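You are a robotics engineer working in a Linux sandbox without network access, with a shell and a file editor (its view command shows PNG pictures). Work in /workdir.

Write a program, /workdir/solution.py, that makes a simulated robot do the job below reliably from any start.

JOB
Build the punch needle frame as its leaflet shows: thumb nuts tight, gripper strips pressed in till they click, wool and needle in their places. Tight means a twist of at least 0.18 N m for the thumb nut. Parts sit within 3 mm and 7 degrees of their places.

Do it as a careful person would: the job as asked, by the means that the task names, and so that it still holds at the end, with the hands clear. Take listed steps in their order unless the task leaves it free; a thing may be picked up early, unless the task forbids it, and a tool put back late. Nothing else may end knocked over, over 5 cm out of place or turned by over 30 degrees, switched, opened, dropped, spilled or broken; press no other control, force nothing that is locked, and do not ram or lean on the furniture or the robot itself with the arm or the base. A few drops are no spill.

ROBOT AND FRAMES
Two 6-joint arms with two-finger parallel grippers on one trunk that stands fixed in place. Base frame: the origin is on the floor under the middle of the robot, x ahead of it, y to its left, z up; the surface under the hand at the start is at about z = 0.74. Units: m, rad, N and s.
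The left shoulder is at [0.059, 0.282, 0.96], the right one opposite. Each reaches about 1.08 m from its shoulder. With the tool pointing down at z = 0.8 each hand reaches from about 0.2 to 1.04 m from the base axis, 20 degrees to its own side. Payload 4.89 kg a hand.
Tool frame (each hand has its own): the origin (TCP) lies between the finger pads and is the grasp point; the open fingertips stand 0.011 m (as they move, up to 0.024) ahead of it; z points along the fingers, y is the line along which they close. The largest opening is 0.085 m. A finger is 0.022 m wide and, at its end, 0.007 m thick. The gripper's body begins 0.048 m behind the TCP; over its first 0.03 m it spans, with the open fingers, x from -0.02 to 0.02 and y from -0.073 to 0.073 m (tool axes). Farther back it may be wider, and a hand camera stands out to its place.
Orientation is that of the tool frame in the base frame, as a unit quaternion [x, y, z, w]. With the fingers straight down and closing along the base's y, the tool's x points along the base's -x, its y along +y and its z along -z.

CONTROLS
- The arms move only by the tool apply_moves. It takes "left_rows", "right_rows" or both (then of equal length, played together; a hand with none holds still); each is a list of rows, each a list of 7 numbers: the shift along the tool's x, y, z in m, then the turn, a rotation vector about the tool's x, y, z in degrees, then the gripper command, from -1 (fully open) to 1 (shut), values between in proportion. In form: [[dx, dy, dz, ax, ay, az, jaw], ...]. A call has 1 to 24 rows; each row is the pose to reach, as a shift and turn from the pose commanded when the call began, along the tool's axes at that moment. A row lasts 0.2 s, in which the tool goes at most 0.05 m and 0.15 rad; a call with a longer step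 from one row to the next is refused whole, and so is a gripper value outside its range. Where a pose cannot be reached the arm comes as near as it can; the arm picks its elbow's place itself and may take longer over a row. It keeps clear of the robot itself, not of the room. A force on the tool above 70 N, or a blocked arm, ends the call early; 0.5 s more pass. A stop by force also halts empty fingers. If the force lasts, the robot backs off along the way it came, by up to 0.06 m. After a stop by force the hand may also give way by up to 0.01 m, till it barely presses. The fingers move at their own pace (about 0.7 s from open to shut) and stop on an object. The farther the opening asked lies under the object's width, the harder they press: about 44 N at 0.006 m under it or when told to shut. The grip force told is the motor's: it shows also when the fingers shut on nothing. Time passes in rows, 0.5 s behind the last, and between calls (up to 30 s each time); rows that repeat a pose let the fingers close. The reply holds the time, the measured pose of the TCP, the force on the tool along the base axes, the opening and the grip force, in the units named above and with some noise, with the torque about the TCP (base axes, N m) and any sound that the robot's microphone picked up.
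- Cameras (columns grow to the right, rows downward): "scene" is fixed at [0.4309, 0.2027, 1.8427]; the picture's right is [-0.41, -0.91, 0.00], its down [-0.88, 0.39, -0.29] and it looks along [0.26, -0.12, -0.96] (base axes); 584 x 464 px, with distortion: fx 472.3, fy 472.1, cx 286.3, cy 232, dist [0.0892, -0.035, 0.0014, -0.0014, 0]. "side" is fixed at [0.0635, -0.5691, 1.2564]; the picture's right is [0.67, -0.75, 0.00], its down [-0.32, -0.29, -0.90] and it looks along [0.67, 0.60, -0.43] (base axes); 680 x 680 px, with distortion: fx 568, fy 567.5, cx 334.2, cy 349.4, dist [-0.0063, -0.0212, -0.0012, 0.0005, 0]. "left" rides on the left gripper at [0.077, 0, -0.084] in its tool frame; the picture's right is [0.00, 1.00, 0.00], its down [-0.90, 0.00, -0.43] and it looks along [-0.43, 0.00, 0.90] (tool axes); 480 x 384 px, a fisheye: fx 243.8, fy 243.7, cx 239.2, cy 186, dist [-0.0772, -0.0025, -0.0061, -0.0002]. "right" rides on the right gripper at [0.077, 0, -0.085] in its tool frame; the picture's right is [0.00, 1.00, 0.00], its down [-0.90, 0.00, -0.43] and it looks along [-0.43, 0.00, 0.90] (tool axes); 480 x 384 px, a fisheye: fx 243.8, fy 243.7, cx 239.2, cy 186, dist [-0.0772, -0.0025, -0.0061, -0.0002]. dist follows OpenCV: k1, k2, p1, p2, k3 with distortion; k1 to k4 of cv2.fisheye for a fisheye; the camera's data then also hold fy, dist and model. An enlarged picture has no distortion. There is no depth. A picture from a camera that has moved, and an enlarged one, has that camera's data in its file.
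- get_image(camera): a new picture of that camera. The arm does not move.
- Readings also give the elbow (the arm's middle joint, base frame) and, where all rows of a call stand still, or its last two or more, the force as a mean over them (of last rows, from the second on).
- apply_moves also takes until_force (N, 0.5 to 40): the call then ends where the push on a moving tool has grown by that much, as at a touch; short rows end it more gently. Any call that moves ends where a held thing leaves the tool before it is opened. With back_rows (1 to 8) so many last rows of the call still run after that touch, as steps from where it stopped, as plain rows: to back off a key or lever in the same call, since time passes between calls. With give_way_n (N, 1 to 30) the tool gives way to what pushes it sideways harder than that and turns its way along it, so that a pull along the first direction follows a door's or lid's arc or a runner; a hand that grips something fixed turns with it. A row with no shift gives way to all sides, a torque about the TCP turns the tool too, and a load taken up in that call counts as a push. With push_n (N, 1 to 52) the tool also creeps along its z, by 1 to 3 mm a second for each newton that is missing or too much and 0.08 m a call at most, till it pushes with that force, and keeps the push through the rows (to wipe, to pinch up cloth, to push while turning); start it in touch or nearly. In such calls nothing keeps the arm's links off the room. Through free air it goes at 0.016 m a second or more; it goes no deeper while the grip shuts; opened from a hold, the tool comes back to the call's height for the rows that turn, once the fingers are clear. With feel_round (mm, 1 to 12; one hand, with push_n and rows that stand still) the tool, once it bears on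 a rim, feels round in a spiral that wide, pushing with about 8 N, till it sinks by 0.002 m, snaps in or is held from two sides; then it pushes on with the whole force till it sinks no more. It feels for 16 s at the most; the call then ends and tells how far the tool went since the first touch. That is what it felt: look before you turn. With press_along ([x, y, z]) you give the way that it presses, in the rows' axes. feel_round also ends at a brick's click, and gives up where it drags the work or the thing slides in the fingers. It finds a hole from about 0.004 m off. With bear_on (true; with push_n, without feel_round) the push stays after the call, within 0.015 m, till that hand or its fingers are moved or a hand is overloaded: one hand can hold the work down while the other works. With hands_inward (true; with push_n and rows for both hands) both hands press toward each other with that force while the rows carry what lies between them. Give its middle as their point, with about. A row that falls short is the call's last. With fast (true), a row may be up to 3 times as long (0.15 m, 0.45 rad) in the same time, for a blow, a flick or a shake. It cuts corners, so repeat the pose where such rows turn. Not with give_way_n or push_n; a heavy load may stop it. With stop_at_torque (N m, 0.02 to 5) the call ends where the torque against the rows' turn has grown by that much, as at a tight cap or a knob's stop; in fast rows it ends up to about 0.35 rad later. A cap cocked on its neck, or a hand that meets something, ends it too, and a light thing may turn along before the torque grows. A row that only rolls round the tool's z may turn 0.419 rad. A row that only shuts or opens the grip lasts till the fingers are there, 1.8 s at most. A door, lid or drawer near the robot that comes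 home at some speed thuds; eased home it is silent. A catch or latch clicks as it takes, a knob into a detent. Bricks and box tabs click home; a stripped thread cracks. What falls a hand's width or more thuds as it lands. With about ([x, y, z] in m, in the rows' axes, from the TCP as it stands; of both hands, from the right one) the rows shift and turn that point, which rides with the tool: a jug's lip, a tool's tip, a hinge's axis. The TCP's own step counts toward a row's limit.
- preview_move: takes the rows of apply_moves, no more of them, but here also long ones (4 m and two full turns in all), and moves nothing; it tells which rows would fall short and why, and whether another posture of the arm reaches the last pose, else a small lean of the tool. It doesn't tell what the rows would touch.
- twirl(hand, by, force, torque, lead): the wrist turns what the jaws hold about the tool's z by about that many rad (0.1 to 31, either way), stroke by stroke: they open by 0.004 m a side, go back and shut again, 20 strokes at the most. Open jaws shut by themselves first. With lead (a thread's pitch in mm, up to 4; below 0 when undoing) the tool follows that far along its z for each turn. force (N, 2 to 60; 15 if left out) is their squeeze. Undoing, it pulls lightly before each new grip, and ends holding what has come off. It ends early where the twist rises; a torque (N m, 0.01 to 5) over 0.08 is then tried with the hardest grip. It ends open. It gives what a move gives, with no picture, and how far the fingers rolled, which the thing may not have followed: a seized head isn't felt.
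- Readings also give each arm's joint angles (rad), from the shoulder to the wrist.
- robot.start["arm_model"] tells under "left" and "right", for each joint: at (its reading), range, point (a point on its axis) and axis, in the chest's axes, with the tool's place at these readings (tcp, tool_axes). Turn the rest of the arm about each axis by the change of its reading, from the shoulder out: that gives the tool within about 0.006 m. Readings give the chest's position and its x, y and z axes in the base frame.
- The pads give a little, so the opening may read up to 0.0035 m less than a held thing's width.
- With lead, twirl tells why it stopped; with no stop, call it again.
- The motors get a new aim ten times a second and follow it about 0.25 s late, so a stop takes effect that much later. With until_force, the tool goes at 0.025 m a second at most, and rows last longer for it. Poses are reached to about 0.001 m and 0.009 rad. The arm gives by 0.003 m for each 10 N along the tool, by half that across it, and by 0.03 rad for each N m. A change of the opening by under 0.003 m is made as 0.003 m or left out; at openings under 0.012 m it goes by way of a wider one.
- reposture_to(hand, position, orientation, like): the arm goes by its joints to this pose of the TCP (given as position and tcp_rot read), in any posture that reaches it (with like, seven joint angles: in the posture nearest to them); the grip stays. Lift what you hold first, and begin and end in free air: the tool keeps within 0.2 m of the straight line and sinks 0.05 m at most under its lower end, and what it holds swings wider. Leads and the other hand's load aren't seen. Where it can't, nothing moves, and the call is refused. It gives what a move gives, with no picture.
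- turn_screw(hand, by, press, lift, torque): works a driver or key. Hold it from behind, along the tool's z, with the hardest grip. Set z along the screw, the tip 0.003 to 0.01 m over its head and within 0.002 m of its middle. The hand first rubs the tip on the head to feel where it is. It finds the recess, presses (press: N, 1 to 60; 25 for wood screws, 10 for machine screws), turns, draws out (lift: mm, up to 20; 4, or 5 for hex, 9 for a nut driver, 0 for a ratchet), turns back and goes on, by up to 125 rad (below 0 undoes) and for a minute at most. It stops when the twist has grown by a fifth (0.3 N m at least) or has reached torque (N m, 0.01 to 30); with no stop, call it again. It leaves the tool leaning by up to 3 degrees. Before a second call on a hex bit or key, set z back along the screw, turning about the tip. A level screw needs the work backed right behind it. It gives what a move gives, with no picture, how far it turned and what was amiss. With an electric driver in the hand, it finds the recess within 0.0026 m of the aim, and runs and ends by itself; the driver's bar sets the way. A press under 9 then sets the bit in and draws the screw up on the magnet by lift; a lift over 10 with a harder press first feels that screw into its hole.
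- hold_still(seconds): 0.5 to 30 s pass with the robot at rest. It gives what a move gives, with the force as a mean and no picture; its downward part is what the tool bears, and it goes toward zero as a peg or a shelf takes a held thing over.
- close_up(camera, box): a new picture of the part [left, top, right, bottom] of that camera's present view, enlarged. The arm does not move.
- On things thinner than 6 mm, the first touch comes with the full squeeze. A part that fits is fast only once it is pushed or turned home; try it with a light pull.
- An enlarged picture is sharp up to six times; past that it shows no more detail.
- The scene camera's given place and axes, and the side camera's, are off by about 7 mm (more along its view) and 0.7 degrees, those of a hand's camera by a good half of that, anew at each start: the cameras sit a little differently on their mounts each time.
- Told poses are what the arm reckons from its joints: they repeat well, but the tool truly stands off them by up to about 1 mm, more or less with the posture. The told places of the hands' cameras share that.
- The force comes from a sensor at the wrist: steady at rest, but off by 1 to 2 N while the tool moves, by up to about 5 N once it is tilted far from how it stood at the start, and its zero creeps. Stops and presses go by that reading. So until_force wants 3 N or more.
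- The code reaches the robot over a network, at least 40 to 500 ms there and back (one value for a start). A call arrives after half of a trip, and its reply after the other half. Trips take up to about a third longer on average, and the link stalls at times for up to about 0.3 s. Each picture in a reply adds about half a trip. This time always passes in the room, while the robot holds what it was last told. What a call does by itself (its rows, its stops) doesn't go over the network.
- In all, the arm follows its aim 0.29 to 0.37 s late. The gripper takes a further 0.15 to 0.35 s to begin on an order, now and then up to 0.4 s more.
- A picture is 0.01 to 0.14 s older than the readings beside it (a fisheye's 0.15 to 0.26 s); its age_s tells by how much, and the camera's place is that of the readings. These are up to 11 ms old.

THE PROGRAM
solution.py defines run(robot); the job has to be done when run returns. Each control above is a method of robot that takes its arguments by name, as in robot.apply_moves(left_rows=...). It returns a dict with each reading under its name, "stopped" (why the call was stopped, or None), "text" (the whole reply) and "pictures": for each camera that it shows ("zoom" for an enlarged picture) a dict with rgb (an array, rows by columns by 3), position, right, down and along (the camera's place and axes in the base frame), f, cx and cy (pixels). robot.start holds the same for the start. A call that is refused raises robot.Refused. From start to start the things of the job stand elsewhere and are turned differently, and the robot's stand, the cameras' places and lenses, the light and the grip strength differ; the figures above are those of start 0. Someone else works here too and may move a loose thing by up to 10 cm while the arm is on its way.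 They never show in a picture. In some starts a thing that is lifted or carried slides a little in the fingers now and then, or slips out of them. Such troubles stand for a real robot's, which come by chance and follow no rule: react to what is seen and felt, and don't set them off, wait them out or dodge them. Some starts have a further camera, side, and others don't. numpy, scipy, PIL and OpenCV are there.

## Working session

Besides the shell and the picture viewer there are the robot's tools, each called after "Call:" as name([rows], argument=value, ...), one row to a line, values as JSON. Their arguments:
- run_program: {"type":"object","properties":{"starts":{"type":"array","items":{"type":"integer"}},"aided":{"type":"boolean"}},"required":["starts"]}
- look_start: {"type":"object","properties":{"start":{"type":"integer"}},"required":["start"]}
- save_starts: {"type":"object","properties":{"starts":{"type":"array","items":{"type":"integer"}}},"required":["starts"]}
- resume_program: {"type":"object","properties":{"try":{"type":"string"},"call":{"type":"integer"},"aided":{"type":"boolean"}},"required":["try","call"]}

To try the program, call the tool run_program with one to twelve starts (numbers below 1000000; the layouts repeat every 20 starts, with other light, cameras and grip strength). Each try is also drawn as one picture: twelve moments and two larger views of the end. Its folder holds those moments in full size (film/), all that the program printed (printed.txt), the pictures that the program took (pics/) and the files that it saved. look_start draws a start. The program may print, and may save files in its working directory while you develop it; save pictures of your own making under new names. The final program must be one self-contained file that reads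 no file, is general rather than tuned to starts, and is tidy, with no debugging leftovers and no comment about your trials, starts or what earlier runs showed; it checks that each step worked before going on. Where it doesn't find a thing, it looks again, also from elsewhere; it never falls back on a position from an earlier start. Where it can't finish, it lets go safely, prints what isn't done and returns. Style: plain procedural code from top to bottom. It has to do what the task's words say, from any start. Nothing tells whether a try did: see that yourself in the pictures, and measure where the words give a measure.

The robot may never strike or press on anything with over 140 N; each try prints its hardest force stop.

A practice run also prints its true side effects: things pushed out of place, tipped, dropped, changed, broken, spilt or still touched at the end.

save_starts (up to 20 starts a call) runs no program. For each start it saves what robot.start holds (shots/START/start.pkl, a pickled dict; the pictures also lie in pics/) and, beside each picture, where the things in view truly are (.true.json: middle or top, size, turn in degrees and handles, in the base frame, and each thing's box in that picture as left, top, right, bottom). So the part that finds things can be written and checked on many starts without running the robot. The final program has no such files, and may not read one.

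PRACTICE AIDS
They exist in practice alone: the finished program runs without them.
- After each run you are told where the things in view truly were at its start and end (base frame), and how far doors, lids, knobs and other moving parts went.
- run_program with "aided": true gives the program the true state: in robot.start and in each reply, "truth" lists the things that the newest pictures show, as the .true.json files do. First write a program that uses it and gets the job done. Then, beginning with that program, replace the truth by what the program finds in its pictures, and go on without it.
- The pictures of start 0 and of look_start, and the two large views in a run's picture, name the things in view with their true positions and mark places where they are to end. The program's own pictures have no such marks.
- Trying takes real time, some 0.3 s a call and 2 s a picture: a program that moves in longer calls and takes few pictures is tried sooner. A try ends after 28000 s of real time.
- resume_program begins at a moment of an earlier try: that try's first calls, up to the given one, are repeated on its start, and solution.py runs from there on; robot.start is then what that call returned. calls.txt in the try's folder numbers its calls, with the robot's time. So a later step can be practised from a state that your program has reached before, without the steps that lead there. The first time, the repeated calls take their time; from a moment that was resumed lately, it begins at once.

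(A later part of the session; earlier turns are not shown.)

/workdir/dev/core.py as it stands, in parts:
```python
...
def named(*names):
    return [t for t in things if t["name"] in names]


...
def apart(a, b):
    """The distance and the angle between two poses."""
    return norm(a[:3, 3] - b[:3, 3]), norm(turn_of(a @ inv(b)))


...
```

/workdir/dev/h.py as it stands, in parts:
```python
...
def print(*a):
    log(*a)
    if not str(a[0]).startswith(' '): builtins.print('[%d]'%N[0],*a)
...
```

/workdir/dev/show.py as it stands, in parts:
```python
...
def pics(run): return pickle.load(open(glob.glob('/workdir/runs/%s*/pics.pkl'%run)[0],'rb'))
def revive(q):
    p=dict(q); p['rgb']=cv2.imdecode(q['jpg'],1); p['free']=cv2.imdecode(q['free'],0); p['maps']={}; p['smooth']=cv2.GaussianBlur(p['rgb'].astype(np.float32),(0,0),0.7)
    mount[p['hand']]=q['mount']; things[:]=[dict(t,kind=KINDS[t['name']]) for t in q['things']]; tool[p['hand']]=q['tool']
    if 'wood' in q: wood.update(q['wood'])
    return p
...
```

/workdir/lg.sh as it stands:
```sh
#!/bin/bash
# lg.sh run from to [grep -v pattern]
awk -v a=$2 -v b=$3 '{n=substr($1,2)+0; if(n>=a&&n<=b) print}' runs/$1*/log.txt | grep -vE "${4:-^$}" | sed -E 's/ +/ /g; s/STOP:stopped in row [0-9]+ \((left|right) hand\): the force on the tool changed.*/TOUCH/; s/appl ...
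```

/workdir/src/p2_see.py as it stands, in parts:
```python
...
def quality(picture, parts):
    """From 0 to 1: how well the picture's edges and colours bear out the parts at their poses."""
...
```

```bash
cd /workdir && W=170 ./lg.sh 019_start41 60 390 'trim|take_aim|check_base|TOUCH' | head -130
```

```text
[60] fit confirm spindle 0.87 d [ 0.8 0.5 -0.3] [0 0 0] at [813.8 25.5 744.6] 
[60] confirm 0.87 1.0 0.3 0.0
[60] CHECKPOINT 1 142s
[60] == 1 leg
[64] fit examine leg 0.75 d [ 0.3 4.7 -0.2] [ 0 -1 8] at [ 809.3 -244.2 750. ] 
[64] fit examine leg 0.77 d [ 0.1 0.3 -0.5] [ 4 -2 0] at [ 809.6 -243.7 749.4] 
[64] plan leg left cost 1.24 lean 30 open 38 grasp [-10.8 0. 98.8] 1s
[69] fit take_hold leg 0.86 d [ 0.6 -2.1 0.2] [ 0 0 -3] at [ 809.9 -246.3 750.1] 
[72] . left {'until_force': 5.0} p [ 809.3 -235.9 849. ] F [-0.8, -1.3, -0.7] M [0.11, -0.11, 0.09] w 38.0 g 0 
[73] closed w 26.0 g 29 [-0.8, -1.0, -0.5]
[74] . left {'until_force': 8} p [ 809.2 -235.8 878.9] F [0.0, -1.2, -0.8] M [0.08, -0.01, 0.01] w 18.8 g 0 STOP:stopped in row 7 (left hand): the held thing left the too
[76] ! the leg is stuck
[76] Setback: the leg is stuck.
[77] . hold_still right {'seconds': 0.5} p [ 381.4 -560.8 1099.7] F [-0.1, 0.6, -0.4] M [-0.08, 0.0, 0.01] w 21.6 g 0 
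[79] == 1 leg
[84] fit examine leg 0.77 d [ 0.5 4.9 -0.6] [ 0 0 13] at [ 738.1 -252.8 749.5] 
[84] plan leg left cost 0.69 lean 15 open 38 grasp [ -5.6 0. 101. ] 1s
[89] fit take_hold leg 0.81 d [ 0.8 -2.3 -0.2] [ 0 0 -2] at [ 738.8 -255.1 749.3] 
[92] . left {'until_force': 5.0} p [ 738.1 -249.6 850.1] F [-0.7, -0.7, -0.3] M [0.07, -0.1, 0.04] w 37.6 g 0 
[93] closed w 26.0 g 30 [-1.0, -0.9, 0.2]
[94] . left {'until_force': 8} p [ 738.3 -249.8 900.2] F [-0.3, -0.8, -1.0] M [0.1, -0.04, 0.0] w 26.0 g 30 
[95] fit check_grip leg 0.73 d [ 0.1 -0.1 -0.1] [ 1 1 -1] at [ 739.3 -255.6 799.3] 
[95] fit check_grip leg 0.81 d [-0.4 -0. -0.3] [ 2 17 -5] at [ 739. -254.9 799.7] 
[96] . left {} p [804.6 226.6 905.3] F [-0.5, 0.5, -0.2] M [-0.06, -0.1, -0.03] w 19.6 g 0 STOP:stopped in row 14 (left hand): the held thing left the tool; the commanded
[96] ! the left hand did not get through: stopped in row 14 (left hand): the held thing left the tool; the commanded pose is now the measured one
[96] Setback: the left hand did not get through: stopped in row 14 (left hand): the held thing left the tool; the commanded pose is now the measured one.
[97] . hold_still right {'seconds': 0.5} p [ 381.5 -560.5 1099.3] F [0.3, 0.3, -0.3] M [-0.05, 0.05, -0.01] w 21.6 g 0 
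[99] == 1 leg
[104] fit examine leg 0.83 d [ 0.5 4.9 -0.3] [ 0 0 10] at [ 666.6 -261.6 749.8] 
[104] plan leg left cost 0.55 lean 15 open 38 grasp [ 2.5 0. 89.4] 1s
[109] fit take_hold leg 0.89 d [ 0.3 -1.9 0. ] [ 0 0 -9] at [ 666.9 -263.5 749.9] 
[113] . left {'until_force': 5.0} p [ 667.2 -261.1 839.1] F [-0.6, -0.7, 0.1] M [0.09, -0.08, 0.04] w 38.4 g 0 
[114] closed w 26.0 g 30 [-0.7, -0.6, 0.0]
[115] . left {'until_force': 8} p [ 667. -260.9 889. ] F [-0.3, -0.8, -0.7] M [0.1, -0.03, 0.0] w 26.0 g 29 
[116] fit check_grip leg 0.72 d [-0.2 0.1 -0.1] [ 0 0 -1] at [ 667.4 -263.7 799.8] 
[116] fit check_grip leg 0.83 d [-0.5 0.1 -0.3] [ 2 14 -4] at [ 667.3 -263.3 800.2] 
[118] fit check_grip leg 0.84 d [ 0.3 -0.3 0. ] [ 1 0 -1] at [841. 305.6 782.2] 
[122] . left {'until_force': 5.0} p [841.1 305.6 834.6] F [-0.8, 0.3, 1.1] M [-0.02, -0.13, -0.02] w 26.0 g 29 TOUCH
[122] lower leg short -0.4
[128] fit confirm leg 0.81 d [-0.2 -0.1 0.3] [ 0 0 -3] at [843.9 305.1 746.7] 
[128] confirm 0.81 0.2 0.3 0.2
[128] CHECKPOINT 2 249s
[128] == 2 leg
[133] fit examine leg 0.37 d [ 0.7 5.2 -1.2] [1 0 6] at [ 595.3 -270. 749. ] 
[133] fit examine leg 0.38 d [ 0.7 5.3 -1.5] [ 5 -2 8] at [ 595.4 -269.7 748.7] 
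[133] ! the leg is not where it was seen
[133] Setback: the leg is not where it was seen.
[134] . hold_still right {'seconds': 0.5} p [ 620.7 -275.1 956.8] F [0.0, 0.4, -0.3] M [-0.05, 0.0, 0.0] w 21.6 g 0 
[137] == 2 leg
[142] fit examine leg 0.28 d [-1.7 2.2 -0.4] [ 0 0 -14] at [ 808.9 -244.6 779.7] 
[142] fit examine leg 0.51 d [ -2.2 0.8 -17.8] [-77 15 -19] at [ 807.4 -250.9 762.6] 
[142] plan leg right cost 0.52 lean 14 open 38 grasp [ 5.6 0. 101. ] 1s
[145] fit take_hold leg 0.32 d [-5.7 1.3 -0.2] [ 0 0 -19] at [ 801.5 -249.5 762.4] 
[145] ! the leg has been moved
[145] Setback: the leg has been moved.
[146] . hold_still right {'seconds': 0.5} p [ 802.1 -235.3 964.7] F [0.8, 1.5, -0.5] M [-0.23, 0.11, -0.05] w 37.6 g 0 
[149] == 2 leg
[153] fit examine leg 0.07 d [ 2.7 -3.1 -0.4] [ 0 0 15] at [842.7 72.7 746.1] 
[153] fit examine leg 0.21 d [-4.3 4.1 1.8] [ -38 -152 4] at [845.3 77.4 749. ] 
[153] ! the leg is not where it was seen
[159] fit examine leg 0.77 d [ 0.2 -0.1 -0.4] [0 0 0] at [787.4 150.1 776.5] 
[159] plan leg left cost 1.68 lean 30 open 38 grasp [-18.8 0. 90.8] 5s
[162] fit take_hold leg 0.73 d [-0.7 0.6 -0. ] [0 0 5] at [786.9 150.9 776.5] 
[166] . left {'until_force': 5.0} p [718.9 211.2 795.4] F [-1.2, -0.8, -0.1] M [0.09, -0.16, 0.1] w 38.0 g 0 
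[167] closed w 26.0 g 30 [-1.1, -0.7, -0.2]
[168] . left {'until_force': 8} p [719.1 211.2 845.7] F [-1.5, -0.6, -1.7] M [0.02, -0.25, 0.09] w 26.0 g 30 
[169] fit check_grip leg 0.72 d [-0.6 -0. 0. ] [0 1 1] at [787.1 150.2 826.9] 
[169] fit check_grip leg 0.71 d [-0.6 -0.1 0.7] [ 0 -2 -1] at [787.7 149.6 826.7] 
[172] fit check_grip leg 0.75 d [ 0.6 -0.6 0.1] [0 1 0] at [842. 74.9 785. ] 
[172] fit check_grip leg 0.81 d [-2.3 0.2 3.5] [ 0 -19 -4] at [841.6 74.2 781.3] 
[176] . left {'until_force': 5.0} p [840. 94.5 837.6] F [-0.3, -2.7, -0.1] M [-0.06, -0.09, 0.1] w 26.0 g 30 TOUCH
[176] lower leg short 0.4
[182] fit confirm leg 0.81 d [-0.4 -0.1 -0. ] [0 0 4] at [839.7 75.6 746.1] 
[182] confirm 0.81 0.5 0.0 0.2
[182] CHECKPOINT 3 331s
[182] == 3 leg
[186] fit examine leg 0.10 d [ 2.8 -2.6 0.1] [0 0 1] at [676.4 305.6 746.1] 
[186] fit examine leg 0.09 d [ 3.4 -4. 1.1] [38 19 2] at [675.8 306.6 747.2] 
[186] ! the leg is not where it was seen
[204] fit examine leg 0.09 d [-3.8 -1.9 -0.2] [ 0 0 -12] at [422.4 810.9 752.8] 
[204] fit examine leg 0.11 d [-3.4 -2.3 -0.9] [-42 -13 -28] at [421.8 810.7 754.7] 
[204] ! the leg is not where it was seen
[211] fit examine leg 0.48 d [-2.4 2.4 -0.3] [0 0 6] at [ 808.9 -244.3 745.8] 
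[211] fit examine leg 0.76 d [0.1 0.3 5.2] [ 4 -1 5] at [ 809.1 -243.7 751. ] 
[211] plan leg right cost 0.71 lean 15 open 38 grasp [ 4.1 0. 70.2] 1s
[214] fit take_hold leg 0.89 d [ 0. -0.1 -0.2] [ 0 0 -3] at [ 809. -244.1 750.7] 
[218] . right {'until_force': 5.0} p [ 809. -240.3 821.1] F [1.1, 1.0, -0.6] M [-0.17, 0.14, -0.03] w 37.6 g 0 
[219] closed w 26.0 g 25 [1.3, 1.1, -0.7]
[220] . right {'until_force': 8} p [ 808.5 -240.4 871.3] F [0.8, 1.2, -1.6] M [-0.2, 0.12, -0.04] w 26.0 g 26 
[221] fit check_grip leg 0.66 d [ 0. -0. 0.] [0 0 0] at [ 809.1 -244.4 801.1] 
[221] fit check_grip leg 0.75 d [-1.1 0.1 1.1] [ 1 3 -3] at [ 809.2 -245.6 800.3] 
[224] fit check_grip leg 0.27 d [1.1 0.1 0.1] [0 0 0] at [672.3 306.4 783.6] 
[224] fit check_grip leg 0.30 d [1.5 0.1 0.2] [ 0 -6 1] at [672.2 306.4 783.4] 
[224] fit check_grip leg 0.31 d [ 1.9 0.1 -0.2] [ 0 -11 1] at [672.2 306.3 783.7] 
[224] ! the leg does not show in the hand
[224] Setback: the leg does not show in the hand.
[225] . hold_still right {'seconds': 0.5} p [672.7 301.8 855.4] F [0.1, 0.7, -0.4] M [-0.1, 0.01, 0.0] w 26.0 g 26 
[226] . right {'until_force': 8} p [672.9 302.7 910. ] F [0.2, 1.0, -1.2] M [-0.12, 0.03, 0.01] w 26.0 g 26 
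[236] . right {'until_force': 5.0} p [ 809. -238.8 823.5] F [0.7, 1.1, 0.5] M [-0.14, 0.15, -0.02] w 26.0 g 26 TOUCH
[236] lower leg short 1.6
[238] == 3 leg
[242] fit examine leg 0.81 d [-0.5 0.4 -0.8] [-1 -1 2] at [ 809.1 -243.8 751.7] 
[242] plan leg right cost 0.70 lean 15 open 38 grasp [ 2.5 0. 64.4] 1s
[245] fit take_hold leg 0.89 d [ 0.1 0.6 -0.3] [ 0 0 -1] at [ 809.3 -243.2 751.4] 
[249] . right {'until_force': 5.0} p [ 809.7 -240.8 816.3] F [1.2, 1.1, -0.5] M [-0.18, 0.16, -0.03] w 38.0 g 0 
[250] closed w 26.0 g 30 [1.2, 1.2, -0.5]
[251] . right {'until_force': 8} p [ 809.4 -240.9 865.6] F [1.0, 1.3, -1.7] M [-0.24, 0.14, -0.04] w 26.0 g 30 
[252] fit check_grip leg 0.55 d [ 0.5 -0. 0.1] [0 0 0] at [ 809.7 -243. 801. ] 
[252] fit check_grip leg 0.58 d [-0.7 0.1 1. ] [ 1 3 -3] at [ 809.7 -243.8 800.3] 
[255] fit check_grip leg 0.13 d [ 0.4 -0. 0. ] [0 0 0] at [673.4 307.7 783.9] 
[255] fit check_grip leg 0.25 d [ 0.6 -0.1 3.4] [ 0 -24 -1] at [673.5 309.9 780.6] 
[255] fit check_grip leg 0.23 d [-0. -0.1 3.1] [0 1 0] at [673.4 308.8 781. ] 
[255] ! the leg does not show in the hand
[255] Setback: the leg does not show in the hand.
[256] . hold_still right {'seconds': 0.5} p [673.5 305.8 848.8] F [0.3, 1.2, -0.2] M [-0.19, 0.04, 0.02] w 26.0 g 30 
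[257] . right {'until_force': 8} p [673.1 305.6 910.1] F [0.5, 1.3, -1.0] M [-0.17, 0.07, 0.02] w 26.0 g 30 
[266] . right {'until_force': 5.0} p [ 809.6 -242. 818.4] F [1.0, 1.7, 0.2] M [-0.23, 0.16, -0.04] w 26.0 g 29 TOUCH
[266] lower leg short 2.2
[268] == 3 leg
[272] fit examine leg 0.83 d [-0.2 -1.1 -1.6] [-1 0 6] at [ 809.7 -245.1 752.2] 
[272] plan leg right cost 0.70 lean 15 open 38 grasp [ 2.5 0. 64.4] 1s
[275] fit take_hold leg 0.88 d [ 0.1 0.9 -0.4] [0 0 2] at [ 809.8 -244.3 751.9] 
[279] . right {'until_force': 5.0} p [ 810.1 -241.8 816. ] F [0.8, 1.2, -0.6] M [-0.19, 0.12, -0.03] w 38.0 g 0 
[280] closed w 26.0 g 29 [1.1, 1.5, -0.4]
[281] . right {'until_force': 8} p [ 809.6 -242. 865.7] F [0.8, 1.3, -1.3] M [-0.22, 0.12, -0.04] w 26.0 g 29 
[282] fit check_grip leg 0.49 d [-0.1 -0.1 -0. ] [0 0 0] at [ 809.6 -244.5 801.4] 
[282] fit check_grip leg 0.66 d [ 0.2 -0. 0.7] [ 0 -5 -1] at [ 809.6 -244.8 800.6] 
[285] fit check_grip leg 0.14 d [ 0.4 -0. 0. ] [0 0 0] at [674.5 307. 784.7] 
[285] fit check_grip leg 0.24 d [1.8 0. 1.4] [ -1 -25 2] at [674.4 307.6 783.1] 
[285] fit check_grip leg 0.25 d [-1. -0. 4.7] [-1 8 3] at [674.4 309. 780.6] 
```

```bash
cd /workdir && python3 dev/show.py 019_start41 131 133 224 255 285 282 && cat > /tmp/q.py <<'E'
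import sys; sys.path.insert(0,'/workdir/dev')
from show import *
P=pics('019_start41')
for n in (131,133,224,255,285,282):
    q=min(P,key=lambda q:abs(q['n']-n)); p=revive(q)
    name,T,s=max(q['fits'],key=lambda f:f[2])
    t=min(named(name),key=lambda t:apart(t['pose'],T)[0]); t['pose']=T
    print(n,q['by'],round(s,2),round(quality(p,[t]),2))
E
python3 /tmp/q.py
```

```text
131 picture_of<two_views 0.38 0.89
133 picture_of<two_views 0.38 0.77
224 check_grip<take_aim 0.31 0.57
255 check_grip<take_aim 0.25 0.51
285 check_grip<take_aim 0.25 0.5
282 check_grip<carry 0.66 0.66
```

View /tmp/s.png

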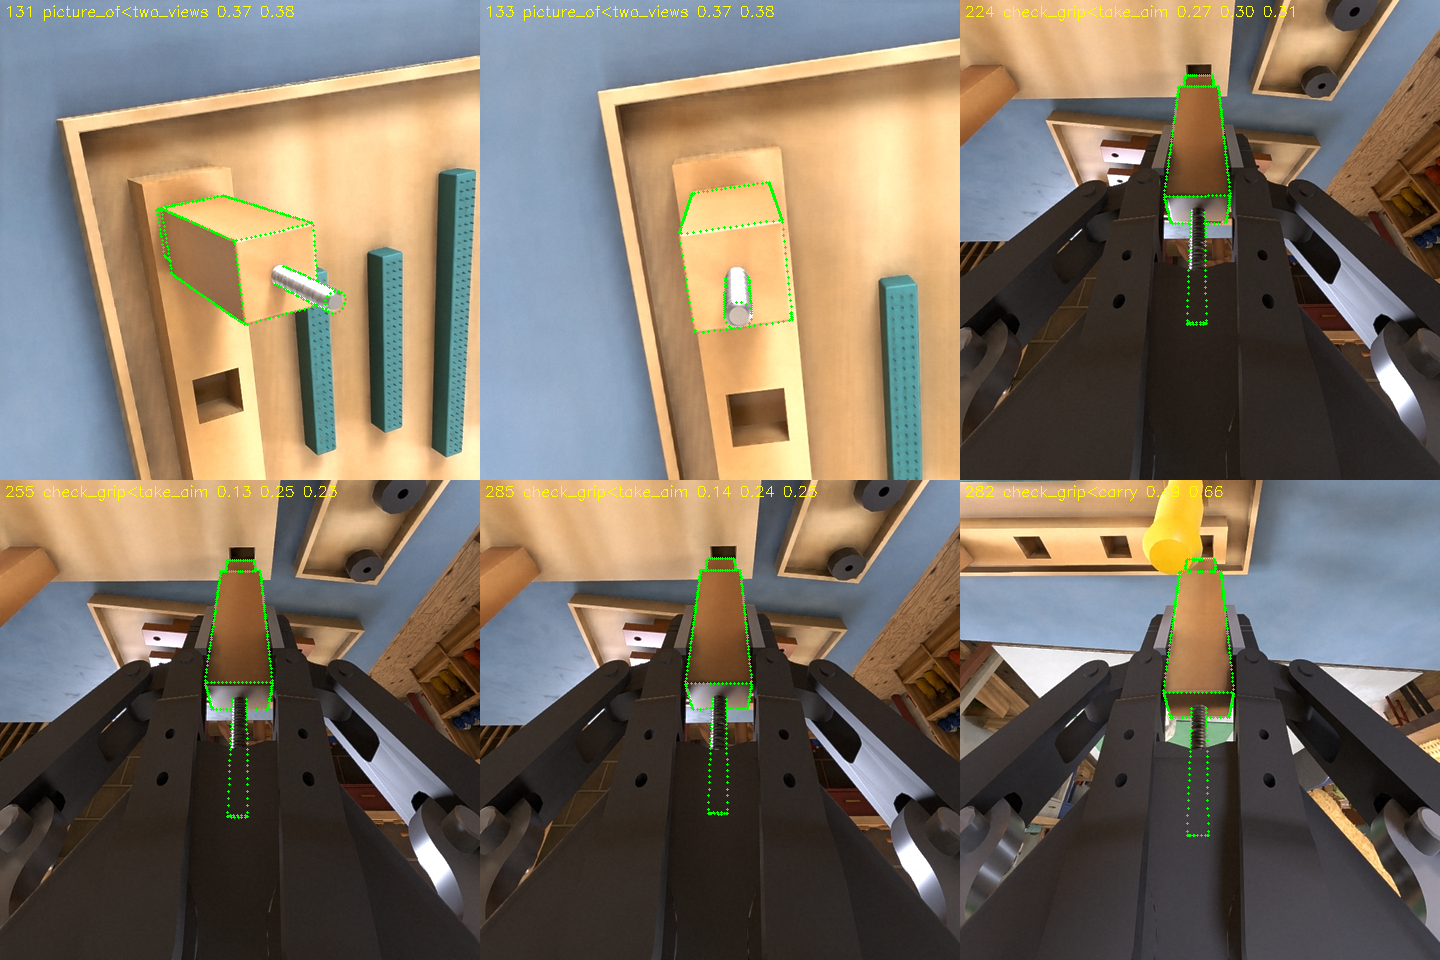

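```bash
cd /workdir && sed -n '305,385p' runs/019_start42/calls.txt | cut -c1-100 | paste - - | column -t -s$'\t' | cut -c1-200; W=180 ./lg.sh 019_start42 302 381 'trim'
```

```text
[302] fit check_base base 0.86 d [-0.8 -0.6 0.1] [0 0 4] at [749.4 207.1 764.3] 
[302] fit confirm short rail 0.94 d [-0.1 1.2 0.3] [ 0 0 -3] at [758. 355.1 839. ] 
[302] confirm 0.94 1.2 0.3 0.2
[302] CHECKPOINT 9 680s
[302] == 9 nut
[306] fit examine nut 0.20 d [2.5 4.1 1.1] [ 0 0 20] at [550.1 344.9 741.1] 
[306] fit examine nut 0.83 d [1.5 4. 5.9] [ 4 -2 0] at [549.2 344.9 745.9] 
[306] plan nut left cost 0.00 lean 0 open 39 grasp [-0. 0. 26.6] 1s
[309] fit take_hold nut 0.95 d [ 0.1 -0.2 -0.1] [0 0 0] at [549.2 344.7 745.8] 
[313] . left {'until_force': 5.0} p [549.5 344.5 772.8] F [-0.1, 0.1, 0.4] M [-0.01, 0.01, 0.0] w 39.2 g 0 
[314] closed w 27.7 g 38 [-0.1, 0.1, 0.4]
[315] . left {'until_force': 8} p [549. 344.6 822.8] F [-0.6, 0.2, -0.3] M [-0.01, -0.05, -0.02] w 27.7 g 38 
[316] fit check_grip nut 0.94 d [ 0.3 -0. 0. ] [0 0 0] at [548.7 344.6 796.1] 
[318] fit check_grip nut 0.94 d [ 0.2 -0.1 0. ] [0 0 0] at [842.5 349.4 893. ] 
[319] fit check_base base 0.93 d [ 1.3 0.3 -0.1] [0 0 1] at [750.7 207.4 764.2] 
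[320] fit take_aim leg 0.01 d [-0. -0.1 -0. ] [0 0 0] at [844. 349.1 746.1] 
[324] . left {'until_force': 5.0} p [844.5 349.6 898.3] F [-0.9, -0.1, -0.6] M [0.03, -0.12, -0.01] w 27.7 g 38 TOUCH
[324] lower nut short 7.2
[325] . left {'push_n': 10, 'feel_round': 3} p [841.7 349.2 890.8] F [1.8, 1.1, 9.2] M [0.13, -0.32, -0.02] w 27.4 g 37 the left tool went since the first touch: [-0.0026, -0.0006,
[327] . left {'until_force': 5.0} p [841.4 349.1 891.1] F [1.6, 0.9, 1.0] M [0.09, -0.31, -0.04] w 27.4 g 37 TOUCH
[327] felt round -0.1
[329] . left {'stop_at_torque': 0.14} p [842.1 348.5 890.8] F [2.2, 0.8, -0.7] M [-0.04, -0.31, 0.02] w 27.4 g 34 
[332] . left {'stop_at_torque': 0.14} p [841.6 348.7 890.7] F [1.5, 0.5, 0.2] M [0.04, -0.39, 0.02] w 27.4 g 34 
[335] . left {'stop_at_torque': 0.14} p [841.5 348.4 889.8] F [2.2, 1.0, 0.4] M [0.0, -0.41, 0.02] w 27.4 g 34 
[338] . left {'stop_at_torque': 0.14} p [841.1 348.6 889.4] F [1.3, 0.9, -0.1] M [-0.01, -0.38, 0.01] w 27.4 g 34 
[341] . left {'stop_at_torque': 0.14} p [841.8 348.4 889. ] F [1.6, 0.9, -0.5] M [-0.02, -0.34, 0.03] w 27.4 g 34 
[344] . left {'stop_at_torque': 0.14} p [841.7 348.5 888.4] F [2.0, 0.4, -0.5] M [-0.01, -0.33, 0.03] w 27.4 g 34 
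[347] . left {'stop_at_torque': 0.14} p [842.1 348.7 887.9] F [0.9, 0.8, -0.1] M [0.1, -0.21, 0.02] w 27.4 g 34 
[350] . left {'stop_at_torque': 0.14} p [841.7 348.1 887.6] F [0.5, 1.2, 0.2] M [-0.02, -0.19, 0.01] w 27.4 g 34 
[353] . left {'stop_at_torque': 0.14} p [841.5 348.2 887.2] F [2.3, 0.6, 0.0] M [-0.02, -0.28, 0.0] w 27.4 g 34 
[356] . left {'stop_at_torque': 0.14} p [841.5 348.5 886.4] F [1.1, 0.2, 0.1] M [0.06, -0.23, 0.01] w 27.4 g 34 
[359] . left {'stop_at_torque': 0.14} p [841.6 348.5 886.1] F [0.7, 0.2, 0.3] M [0.08, -0.24, 0.03] w 27.4 g 34 
[362] . left {'stop_at_torque': 0.14} p [842.7 349.8 885.7] F [-0.9, 1.1, -0.2] M [0.02, -0.08, -0.14] w 27.4 g 34 STOP:stopped in row 23 (left hand): the torque grew by the amount
[381] fit check_base base 0.86 d [-0.9 0.2 0.4] [ 0 0 -2] at [749.8 207.5 764.7] 
[381] fit confirm nut 0.79 d [-0.3 0.8 0.2] [0 0 0] at [843.2 350.1 859.2] 
[381] confirm 0.79 0.9 0.2 0.0
[381] CHECKPOINT 10 1163s
[381] == 10 nutbash: column: command not found
```

```bash
cd /workdir && sed -n '326,381p' runs/019_start42/calls.txt | cut -c1-60 | paste - - - ; grep -c . runs/019_start42/calls.txt; grep -hE "stop_at_torque" runs/019_start4[123]/log.txt | grep STOP | cut -c1-140
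```

```text
326 736.9 s apply_moves	327 738.4 s apply_moves	328 742.7 s apply_moves
329 748.7 s apply_moves	330 754.5 s apply_moves	331 756.6 s apply_moves
332 762.6 s apply_moves	333 768.5 s apply_moves	334 770.5 s apply_moves
335 776.8 s apply_moves	336 782.6 s apply_moves	337 784.6 s apply_moves
338 790.7 s apply_moves	339 796.5 s apply_moves	340 798.6 s apply_moves
341 804.8 s apply_moves	342 810.6 s apply_moves	343 812.6 s apply_moves
344 818.6 s apply_moves	345 824.5 s apply_moves	346 826.5 s apply_moves
347 832.6 s apply_moves	348 838.5 s apply_moves	349 840.5 s apply_moves
350 846.5 s apply_moves	351 852.2 s apply_moves	352 854.2 s apply_moves
353 860.5 s apply_moves	354 866.3 s apply_moves	355 868.4 s apply_moves
356 874.4 s apply_moves	357 880.2 s apply_moves	358 882.3 s apply_moves
359 888.5 s apply_moves	360 894.4 s apply_moves	361 896.4 s apply_moves
362 903.3 s apply_moves	363 909.2 s apply_moves	364 910.4 s apply_moves
365 912.4 s apply_moves	366 913.9 s apply_moves	367 915.3 s apply_moves
368 916.7 s apply_moves	369 918.2 s apply_moves	370 919.6 s apply_moves
371 921.1 s apply_moves	372 922.5 s apply_moves	373 924.0 s apply_moves
374 925.4 s apply_moves	375 926.8 s apply_moves	376 929.3 s apply_moves
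377 931.3 s apply_moves	378 934.4 s apply_moves	379 934.9 s close_up
380 937.0 s apply_moves	381 937.4 s close_up	
871
[633]      . apply_moves left {'stop_at_torque': 0.14} p [840.1 308.4 887.5] F [-1.7, 1.0, 0.4] M [0.08, -0.17, -0.01] w 27.2 g 33 STOP:stop
[670]      . apply_moves left {'stop_at_torque': 0.14} p [837.4 305.3 887.3] F [-1.9, 0.2, -0.5] M [0.1, -0.13, -0.01] w 27.2 g 33 STOP:stop
[707]      . apply_moves left {'stop_at_torque': 0.14} p [841.1 296.6 886.8] F [-0.9, 0.3, 1.0] M [-0.11, -0.14, -0.19] w 27.2 g 33 STOP:sto
[793]      . apply_moves left {'stop_at_torque': 0.14} p [839.1  75.4 885.6] F [1.1, -1.3, 0.5] M [0.13, -0.01, -0.13] w 27.2 g 33 STOP:stop
[871]      . apply_moves left {'stop_at_torque': 0.14} p [679.9 307.5 890.6] F [0.0, 1.7, 0.1] M [0.03, 0.08, -0.11] w 27.2 g 34 STOP:stoppe
[908]      . apply_moves left {'stop_at_torque': 0.14} p [678.8 308.2 890. ] F [-1.2, 0.3, 0.3] M [0.27, 0.08, -0.22] w 27.2 g 33 STOP:stopp
[978]      . apply_moves left {'stop_at_torque': 0.14} p [668.2  78.2 885.3] F [-1.4, -0.6, -0.3] M [-0.01, -0.26, -0.13] w 27.2 g 33 STOP:s
[362]      . apply_moves left {'stop_at_torque': 0.14} p [842.7 349.8 885.7] F [-0.9, 1.1, -0.2] M [0.02, -0.08, -0.14] w 27.4 g 34 STOP:sto
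[440]      . apply_moves left {'stop_at_torque': 0.14} p [829.8 118.7 885.7] F [-2.4, 0.9, -0.3] M [-0.07, -0.19, -0.1] w 27.4 g 30 STOP:sto
[520]      . apply_moves left {'stop_at_torque': 0.14} p [673.3 360.4 885.4] F [-0.7, 0.0, -0.4] M [0.11, -0.08, -0.12] w 27.4 g 34 STOP:sto
[596]      . apply_moves left {'stop_at_torque': 0.14} p [660.6 131.4 885.8] F [-0.8, -0.7, 0.7] M [-0.04, -0.07, -0.1] w 27.4 g 34 STOP:sto
[633]      . apply_moves left {'stop_at_torque': 0.14} p [659.9 133.7 885.5] F [-1.3, 0.4, 0.8] M [-0.07, -0.1, -0.28] w 27.4 g 34 STOP:stop
[359]      . apply_moves left {'stop_at_torque': 0.14} p [750.  348.5 888.8] F [-2.1, 1.1, 0.2] M [-0.11, -0.23, -0.14] w 28.1 g 27 STOP:sto
[447]      . apply_moves left {'stop_at_torque': 0.14} p [749.2 120.8 888.6] F [-1.4, 0.1, -0.3] M [-0.02, -0.09, -0.14] w 26.9 g 20 STOP:st
[510]      . apply_moves right {'stop_at_torque': 0.14} p [576.  339.5 894.6] F [-0.9, -0.2, -1.6] M [0.02, -0.01, -0.02] w 27.1 g 20 STOP:s
[559]      . apply_moves right {'stop_at_torque': 0.14} p [580.5 339.  893.5] F [1.4, -0.9, -0.6] M [0.15, 0.1, 0.06] w 27.1 g 20 STOP:stopp
[620]      . apply_moves right {'stop_at_torque': 0.14} p [586.  341.6 889.3] F [-0.7, -2.4, 0.5] M [0.21, -0.07, -0.11] w 27.1 g 20 STOP:st
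[713]      . apply_moves right {'stop_at_torque': 0.14} p [578.6 120.5 888.2] F [-0.7, -1.2, 1.0] M [-0.06, 0.07, -0.01] w 27.6 g 26 STOP:st
```

```bash
cd /workdir && W=150 ./lg.sh 019_start41 585 723 'trim' | sed 's/{.stop_at_torque.: 0.14}//'; W=150 ./lg.sh 019_start43 478 640 'trim|fit' | sed 's/{.stop_at_torque.: 0.14}//'
```

```text
[586] . left {'until_force': 5.0} p [836.9 307. 902.5] F [-0.8, -0.1, 1.4] M [0.01, -0.07, -0.01] w 28.1 g 38 TOUCH
[586] lower nut short 6.4
[587] . left {'push_n': 10, 'feel_round': 3} p [834.9 306.6 902.6] F [0.7, -0.1, 8.6] M [0.09, -0.23, 0.01] w 28.1 g 37 the left tool went since the f
[589] . left {'until_force': 5.0} p [834.5 306.7 902.3] F [-1.1, -0.8, 0.6] M [0.12, -0.17, 0.0] w 28.1 g 37 TOUCH
[589] felt round 6.3
[590] . left {'until_force': 8} p [833.1 306. 916.4] F [-0.9, 0.1, -0.2] M [-0.01, -0.14, -0.04] w 28.1 g 38 
[592] fit check_grip nut 0.91 d [ 0.4 0.3 -0.1] [0 0 0] at [841.7 305.3 893.2] 
[593] fit check_base base 0.92 d [ 0.1 -0.7 -0.3] [0 0 3] at [756.3 159.2 763.9] 
[594] fit take_aim leg 0.06 d [-0.1 0.3 -0. ] [-1 0 0] at [843.2 305.2 745.9] 
[598] . left {'until_force': 5.0} p [836.7 305.6 902.5] F [-0.9, -0.2, 1.2] M [0.03, -0.07, -0.01] w 28.1 g 38 TOUCH
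[598] lower nut short 6.6
[599] . left {'push_n': 10, 'feel_round': 3} p [838.6 303.6 894.7] F [-0.5, 4.1, 7.6] M [0.36, -0.14, 0.01] w 28.1 g 38 the left tool went since the f
[601] . left {'until_force': 5.0} p [838.4 303.1 894.7] F [0.1, 4.0, 7.9] M [0.4, -0.14, -0.02] w 28.1 g 38 
[601] felt round -1.1
[603] . left  p [845.4 309.1 891.2] F [-4.0, 0.2, -0.5] M [0.29, 0.24, 0.04] w 28.1 g 34 
[606] . left  p [844.9 309. 891.4] F [-3.4, 0.0, 1.3] M [0.2, 0.17, 0.03] w 27.6 g 33 
[609] . left  p [844.9 309.4 890.7] F [-3.7, -1.0, 0.3] M [0.26, 0.15, 0.04] w 27.6 g 33 
[612] . left  p [844.9 309.2 890.6] F [-3.1, -1.1, -0.5] M [0.37, 0.18, 0.03] w 27.6 g 34 
[615] . left  p [845.2 309. 890.1] F [-3.6, -0.5, -0.3] M [0.23, 0.14, 0.04] w 27.6 g 33 
[618] . left  p [845. 309.1 889.5] F [-3.8, -0.4, -0.4] M [0.14, 0.16, 0.04] w 27.6 g 33 
[621] . left  p [845.7 309.8 889.3] F [-4.4, -0.2, 1.2] M [0.27, 0.15, 0.05] w 27.6 g 33 
[624] . left  p [844.2 309.1 887.6] F [-3.1, 0.1, -0.2] M [0.3, 0.08, 0.04] w 27.2 g 33 
[627] . left  p [844.2 309.3 887.8] F [-3.2, 0.9, 1.1] M [0.31, 0.07, 0.04] w 27.2 g 33 
[630] . left  p [844.6 309.4 886.4] F [-2.6, 1.6, -0.1] M [0.41, 0.1, 0.04] w 27.2 g 34 
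[633] . left  p [840.1 308.4 887.5] F [-1.7, 1.0, 0.4] M [0.08, -0.17, -0.01] w 27.2 g 33 STOP:stopped in row 19 (left hand): 
[670] . left  p [837.4 305.3 887.3] F [-1.9, 0.2, -0.5] M [0.1, -0.13, -0.01] w 27.2 g 33 STOP:stopped in row 12 (left hand): 
[707] . left  p [841.1 296.6 886.8] F [-0.9, 0.3, 1.0] M [-0.11, -0.14, -0.19] w 27.2 g 33 STOP:stopped in row 4 (left hand): 
[723] fit check_base base 0.71 d [-1.1 -0.2 0.9] [ 1 0 -5] at [755.2 158.9 764.8] 
[723] fit confirm nut 0.84 d [1.5 0.8 0. ] [0 0 0] at [844.2 305. 859.5] 
[723] confirm 0.84 1.7 0.0 0.1
[723] CHECKPOINT 10 1906s
[723] == 10 nut
[478] ! the nut is stuck
[478] Setback: the nut is stuck.
[479] . hold_still right {'seconds': 0.5} p [ 380.1 -559.9 1100.8] F [-0.5, 0.2, 0.3] M [-0.02, -0.04, 0.0] w 38.0 g 0 
[480] . left {'until_force': 8} p [472. 281.3 910. ] F [-0.2, 1.0, -0.7] M [-0.15, -0.04, -0.03] w 39.1 g 0 
[482] == 11 nut
[486] plan nut right cost 1.55 lean 30 open 33 grasp [-11.3 0. 29.6] 1s
[494] . right {'until_force': 5.0} p [480.4 229.3 776. ] F [0.4, 0.5, -0.9] M [-0.06, 0.02, -0.03] w 33.1 g 0 
[495] closed w 26.9 g 20 [0.2, 0.1, -0.9]
[496] . right {'until_force': 8} p [480.4 229.1 825.3] F [-0.1, 0.5, -1.7] M [-0.03, -0.08, -0.08] w 26.9 g 20 
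[505] . right {'until_force': 5.0} p [574.3 340.5 895.1] F [1.0, 2.8, 0.6] M [0.09, 0.01, 0.0] w 26.9 g 20 TOUCH
[505] lower nut short 1.0
[507] . right  p [568.9 353.4 894.5] F [-0.3, 2.5, -0.7] M [-0.29, -0.11, -0.05] w 26.9 g 21 
[510] . right  p [576. 339.5 894.6] F [-0.9, -0.2, -1.6] M [0.02, -0.01, -0.02] w 27.1 g 20 STOP:stopped in row 10 (right hand
[547] . right  p [569.8 354. 893.9] F [-1.8, -1.3, -0.6] M [-0.32, -0.19, -0.07] w 27.1 g 20 
[550] . right  p [568.2 354.2 893.8] F [0.5, -0.5, 0.0] M [-0.07, -0.07, -0.06] w 27.1 g 20 
[553] . right  p [568.7 354.5 893.4] F [0.3, -0.1, -0.3] M [-0.07, -0.27, -0.02] w 27.1 g 20 
[556] . right  p [568.7 354.5 893.2] F [0.2, 0.1, -0.7] M [-0.08, -0.03, -0.07] w 27.1 g 20 
[559] . right  p [580.5 339. 893.5] F [1.4, -0.9, -0.6] M [0.15, 0.1, 0.06] w 27.1 g 20 STOP:stopped in row 7 (right hand): th
[596] . right  p [568.8 353. 891.9] F [-0.4, 1.4, -1.6] M [-0.22, -0.23, 0.01] w 27.1 g 20 
[599] . right  p [568.7 353.1 891.7] F [-1.4, 0.2, -1.7] M [-0.15, -0.21, 0.02] w 27.1 g 20 
[602] . right  p [568.6 353. 890.9] F [1.0, 1.6, -0.6] M [-0.29, -0.19, -0.06] w 27.1 g 20 
[605] . right  p [568.4 353. 890.7] F [-0.3, 2.5, -0.3] M [-0.18, 0.04, 0.0] w 27.1 g 20 
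[608] . right  p [568.8 353. 890.4] F [0.2, 1.1, -0.6] M [-0.09, -0.06, 0.03] w 27.1 g 20 
[611] . right  p [569. 354.6 889.2] F [2.4, 0.4, 0.3] M [-0.04, -0.06, -0.05] w 27.1 g 20 
[614] . right  p [568. 353.9 889.2] F [1.8, -0.8, -0.1] M [-0.13, -0.15, -0.06] w 27.1 g 20 
[617] . right  p [569.5 353.2 888.8] F [1.9, -2.7, -0.1] M [-0.11, -0.21, 0.03] w 27.1 g 21 
[620] . right  p [586. 341.6 889.3] F [-0.7, -2.4, 0.5] M [0.21, -0.07, -0.11] w 27.1 g 20 STOP:stopped in row 2 (right hand):
[640] confirm 0.71 0.7 0.1 0.1
[640] CHECKPOINT 12 2154s
[640] == 12 nut
```

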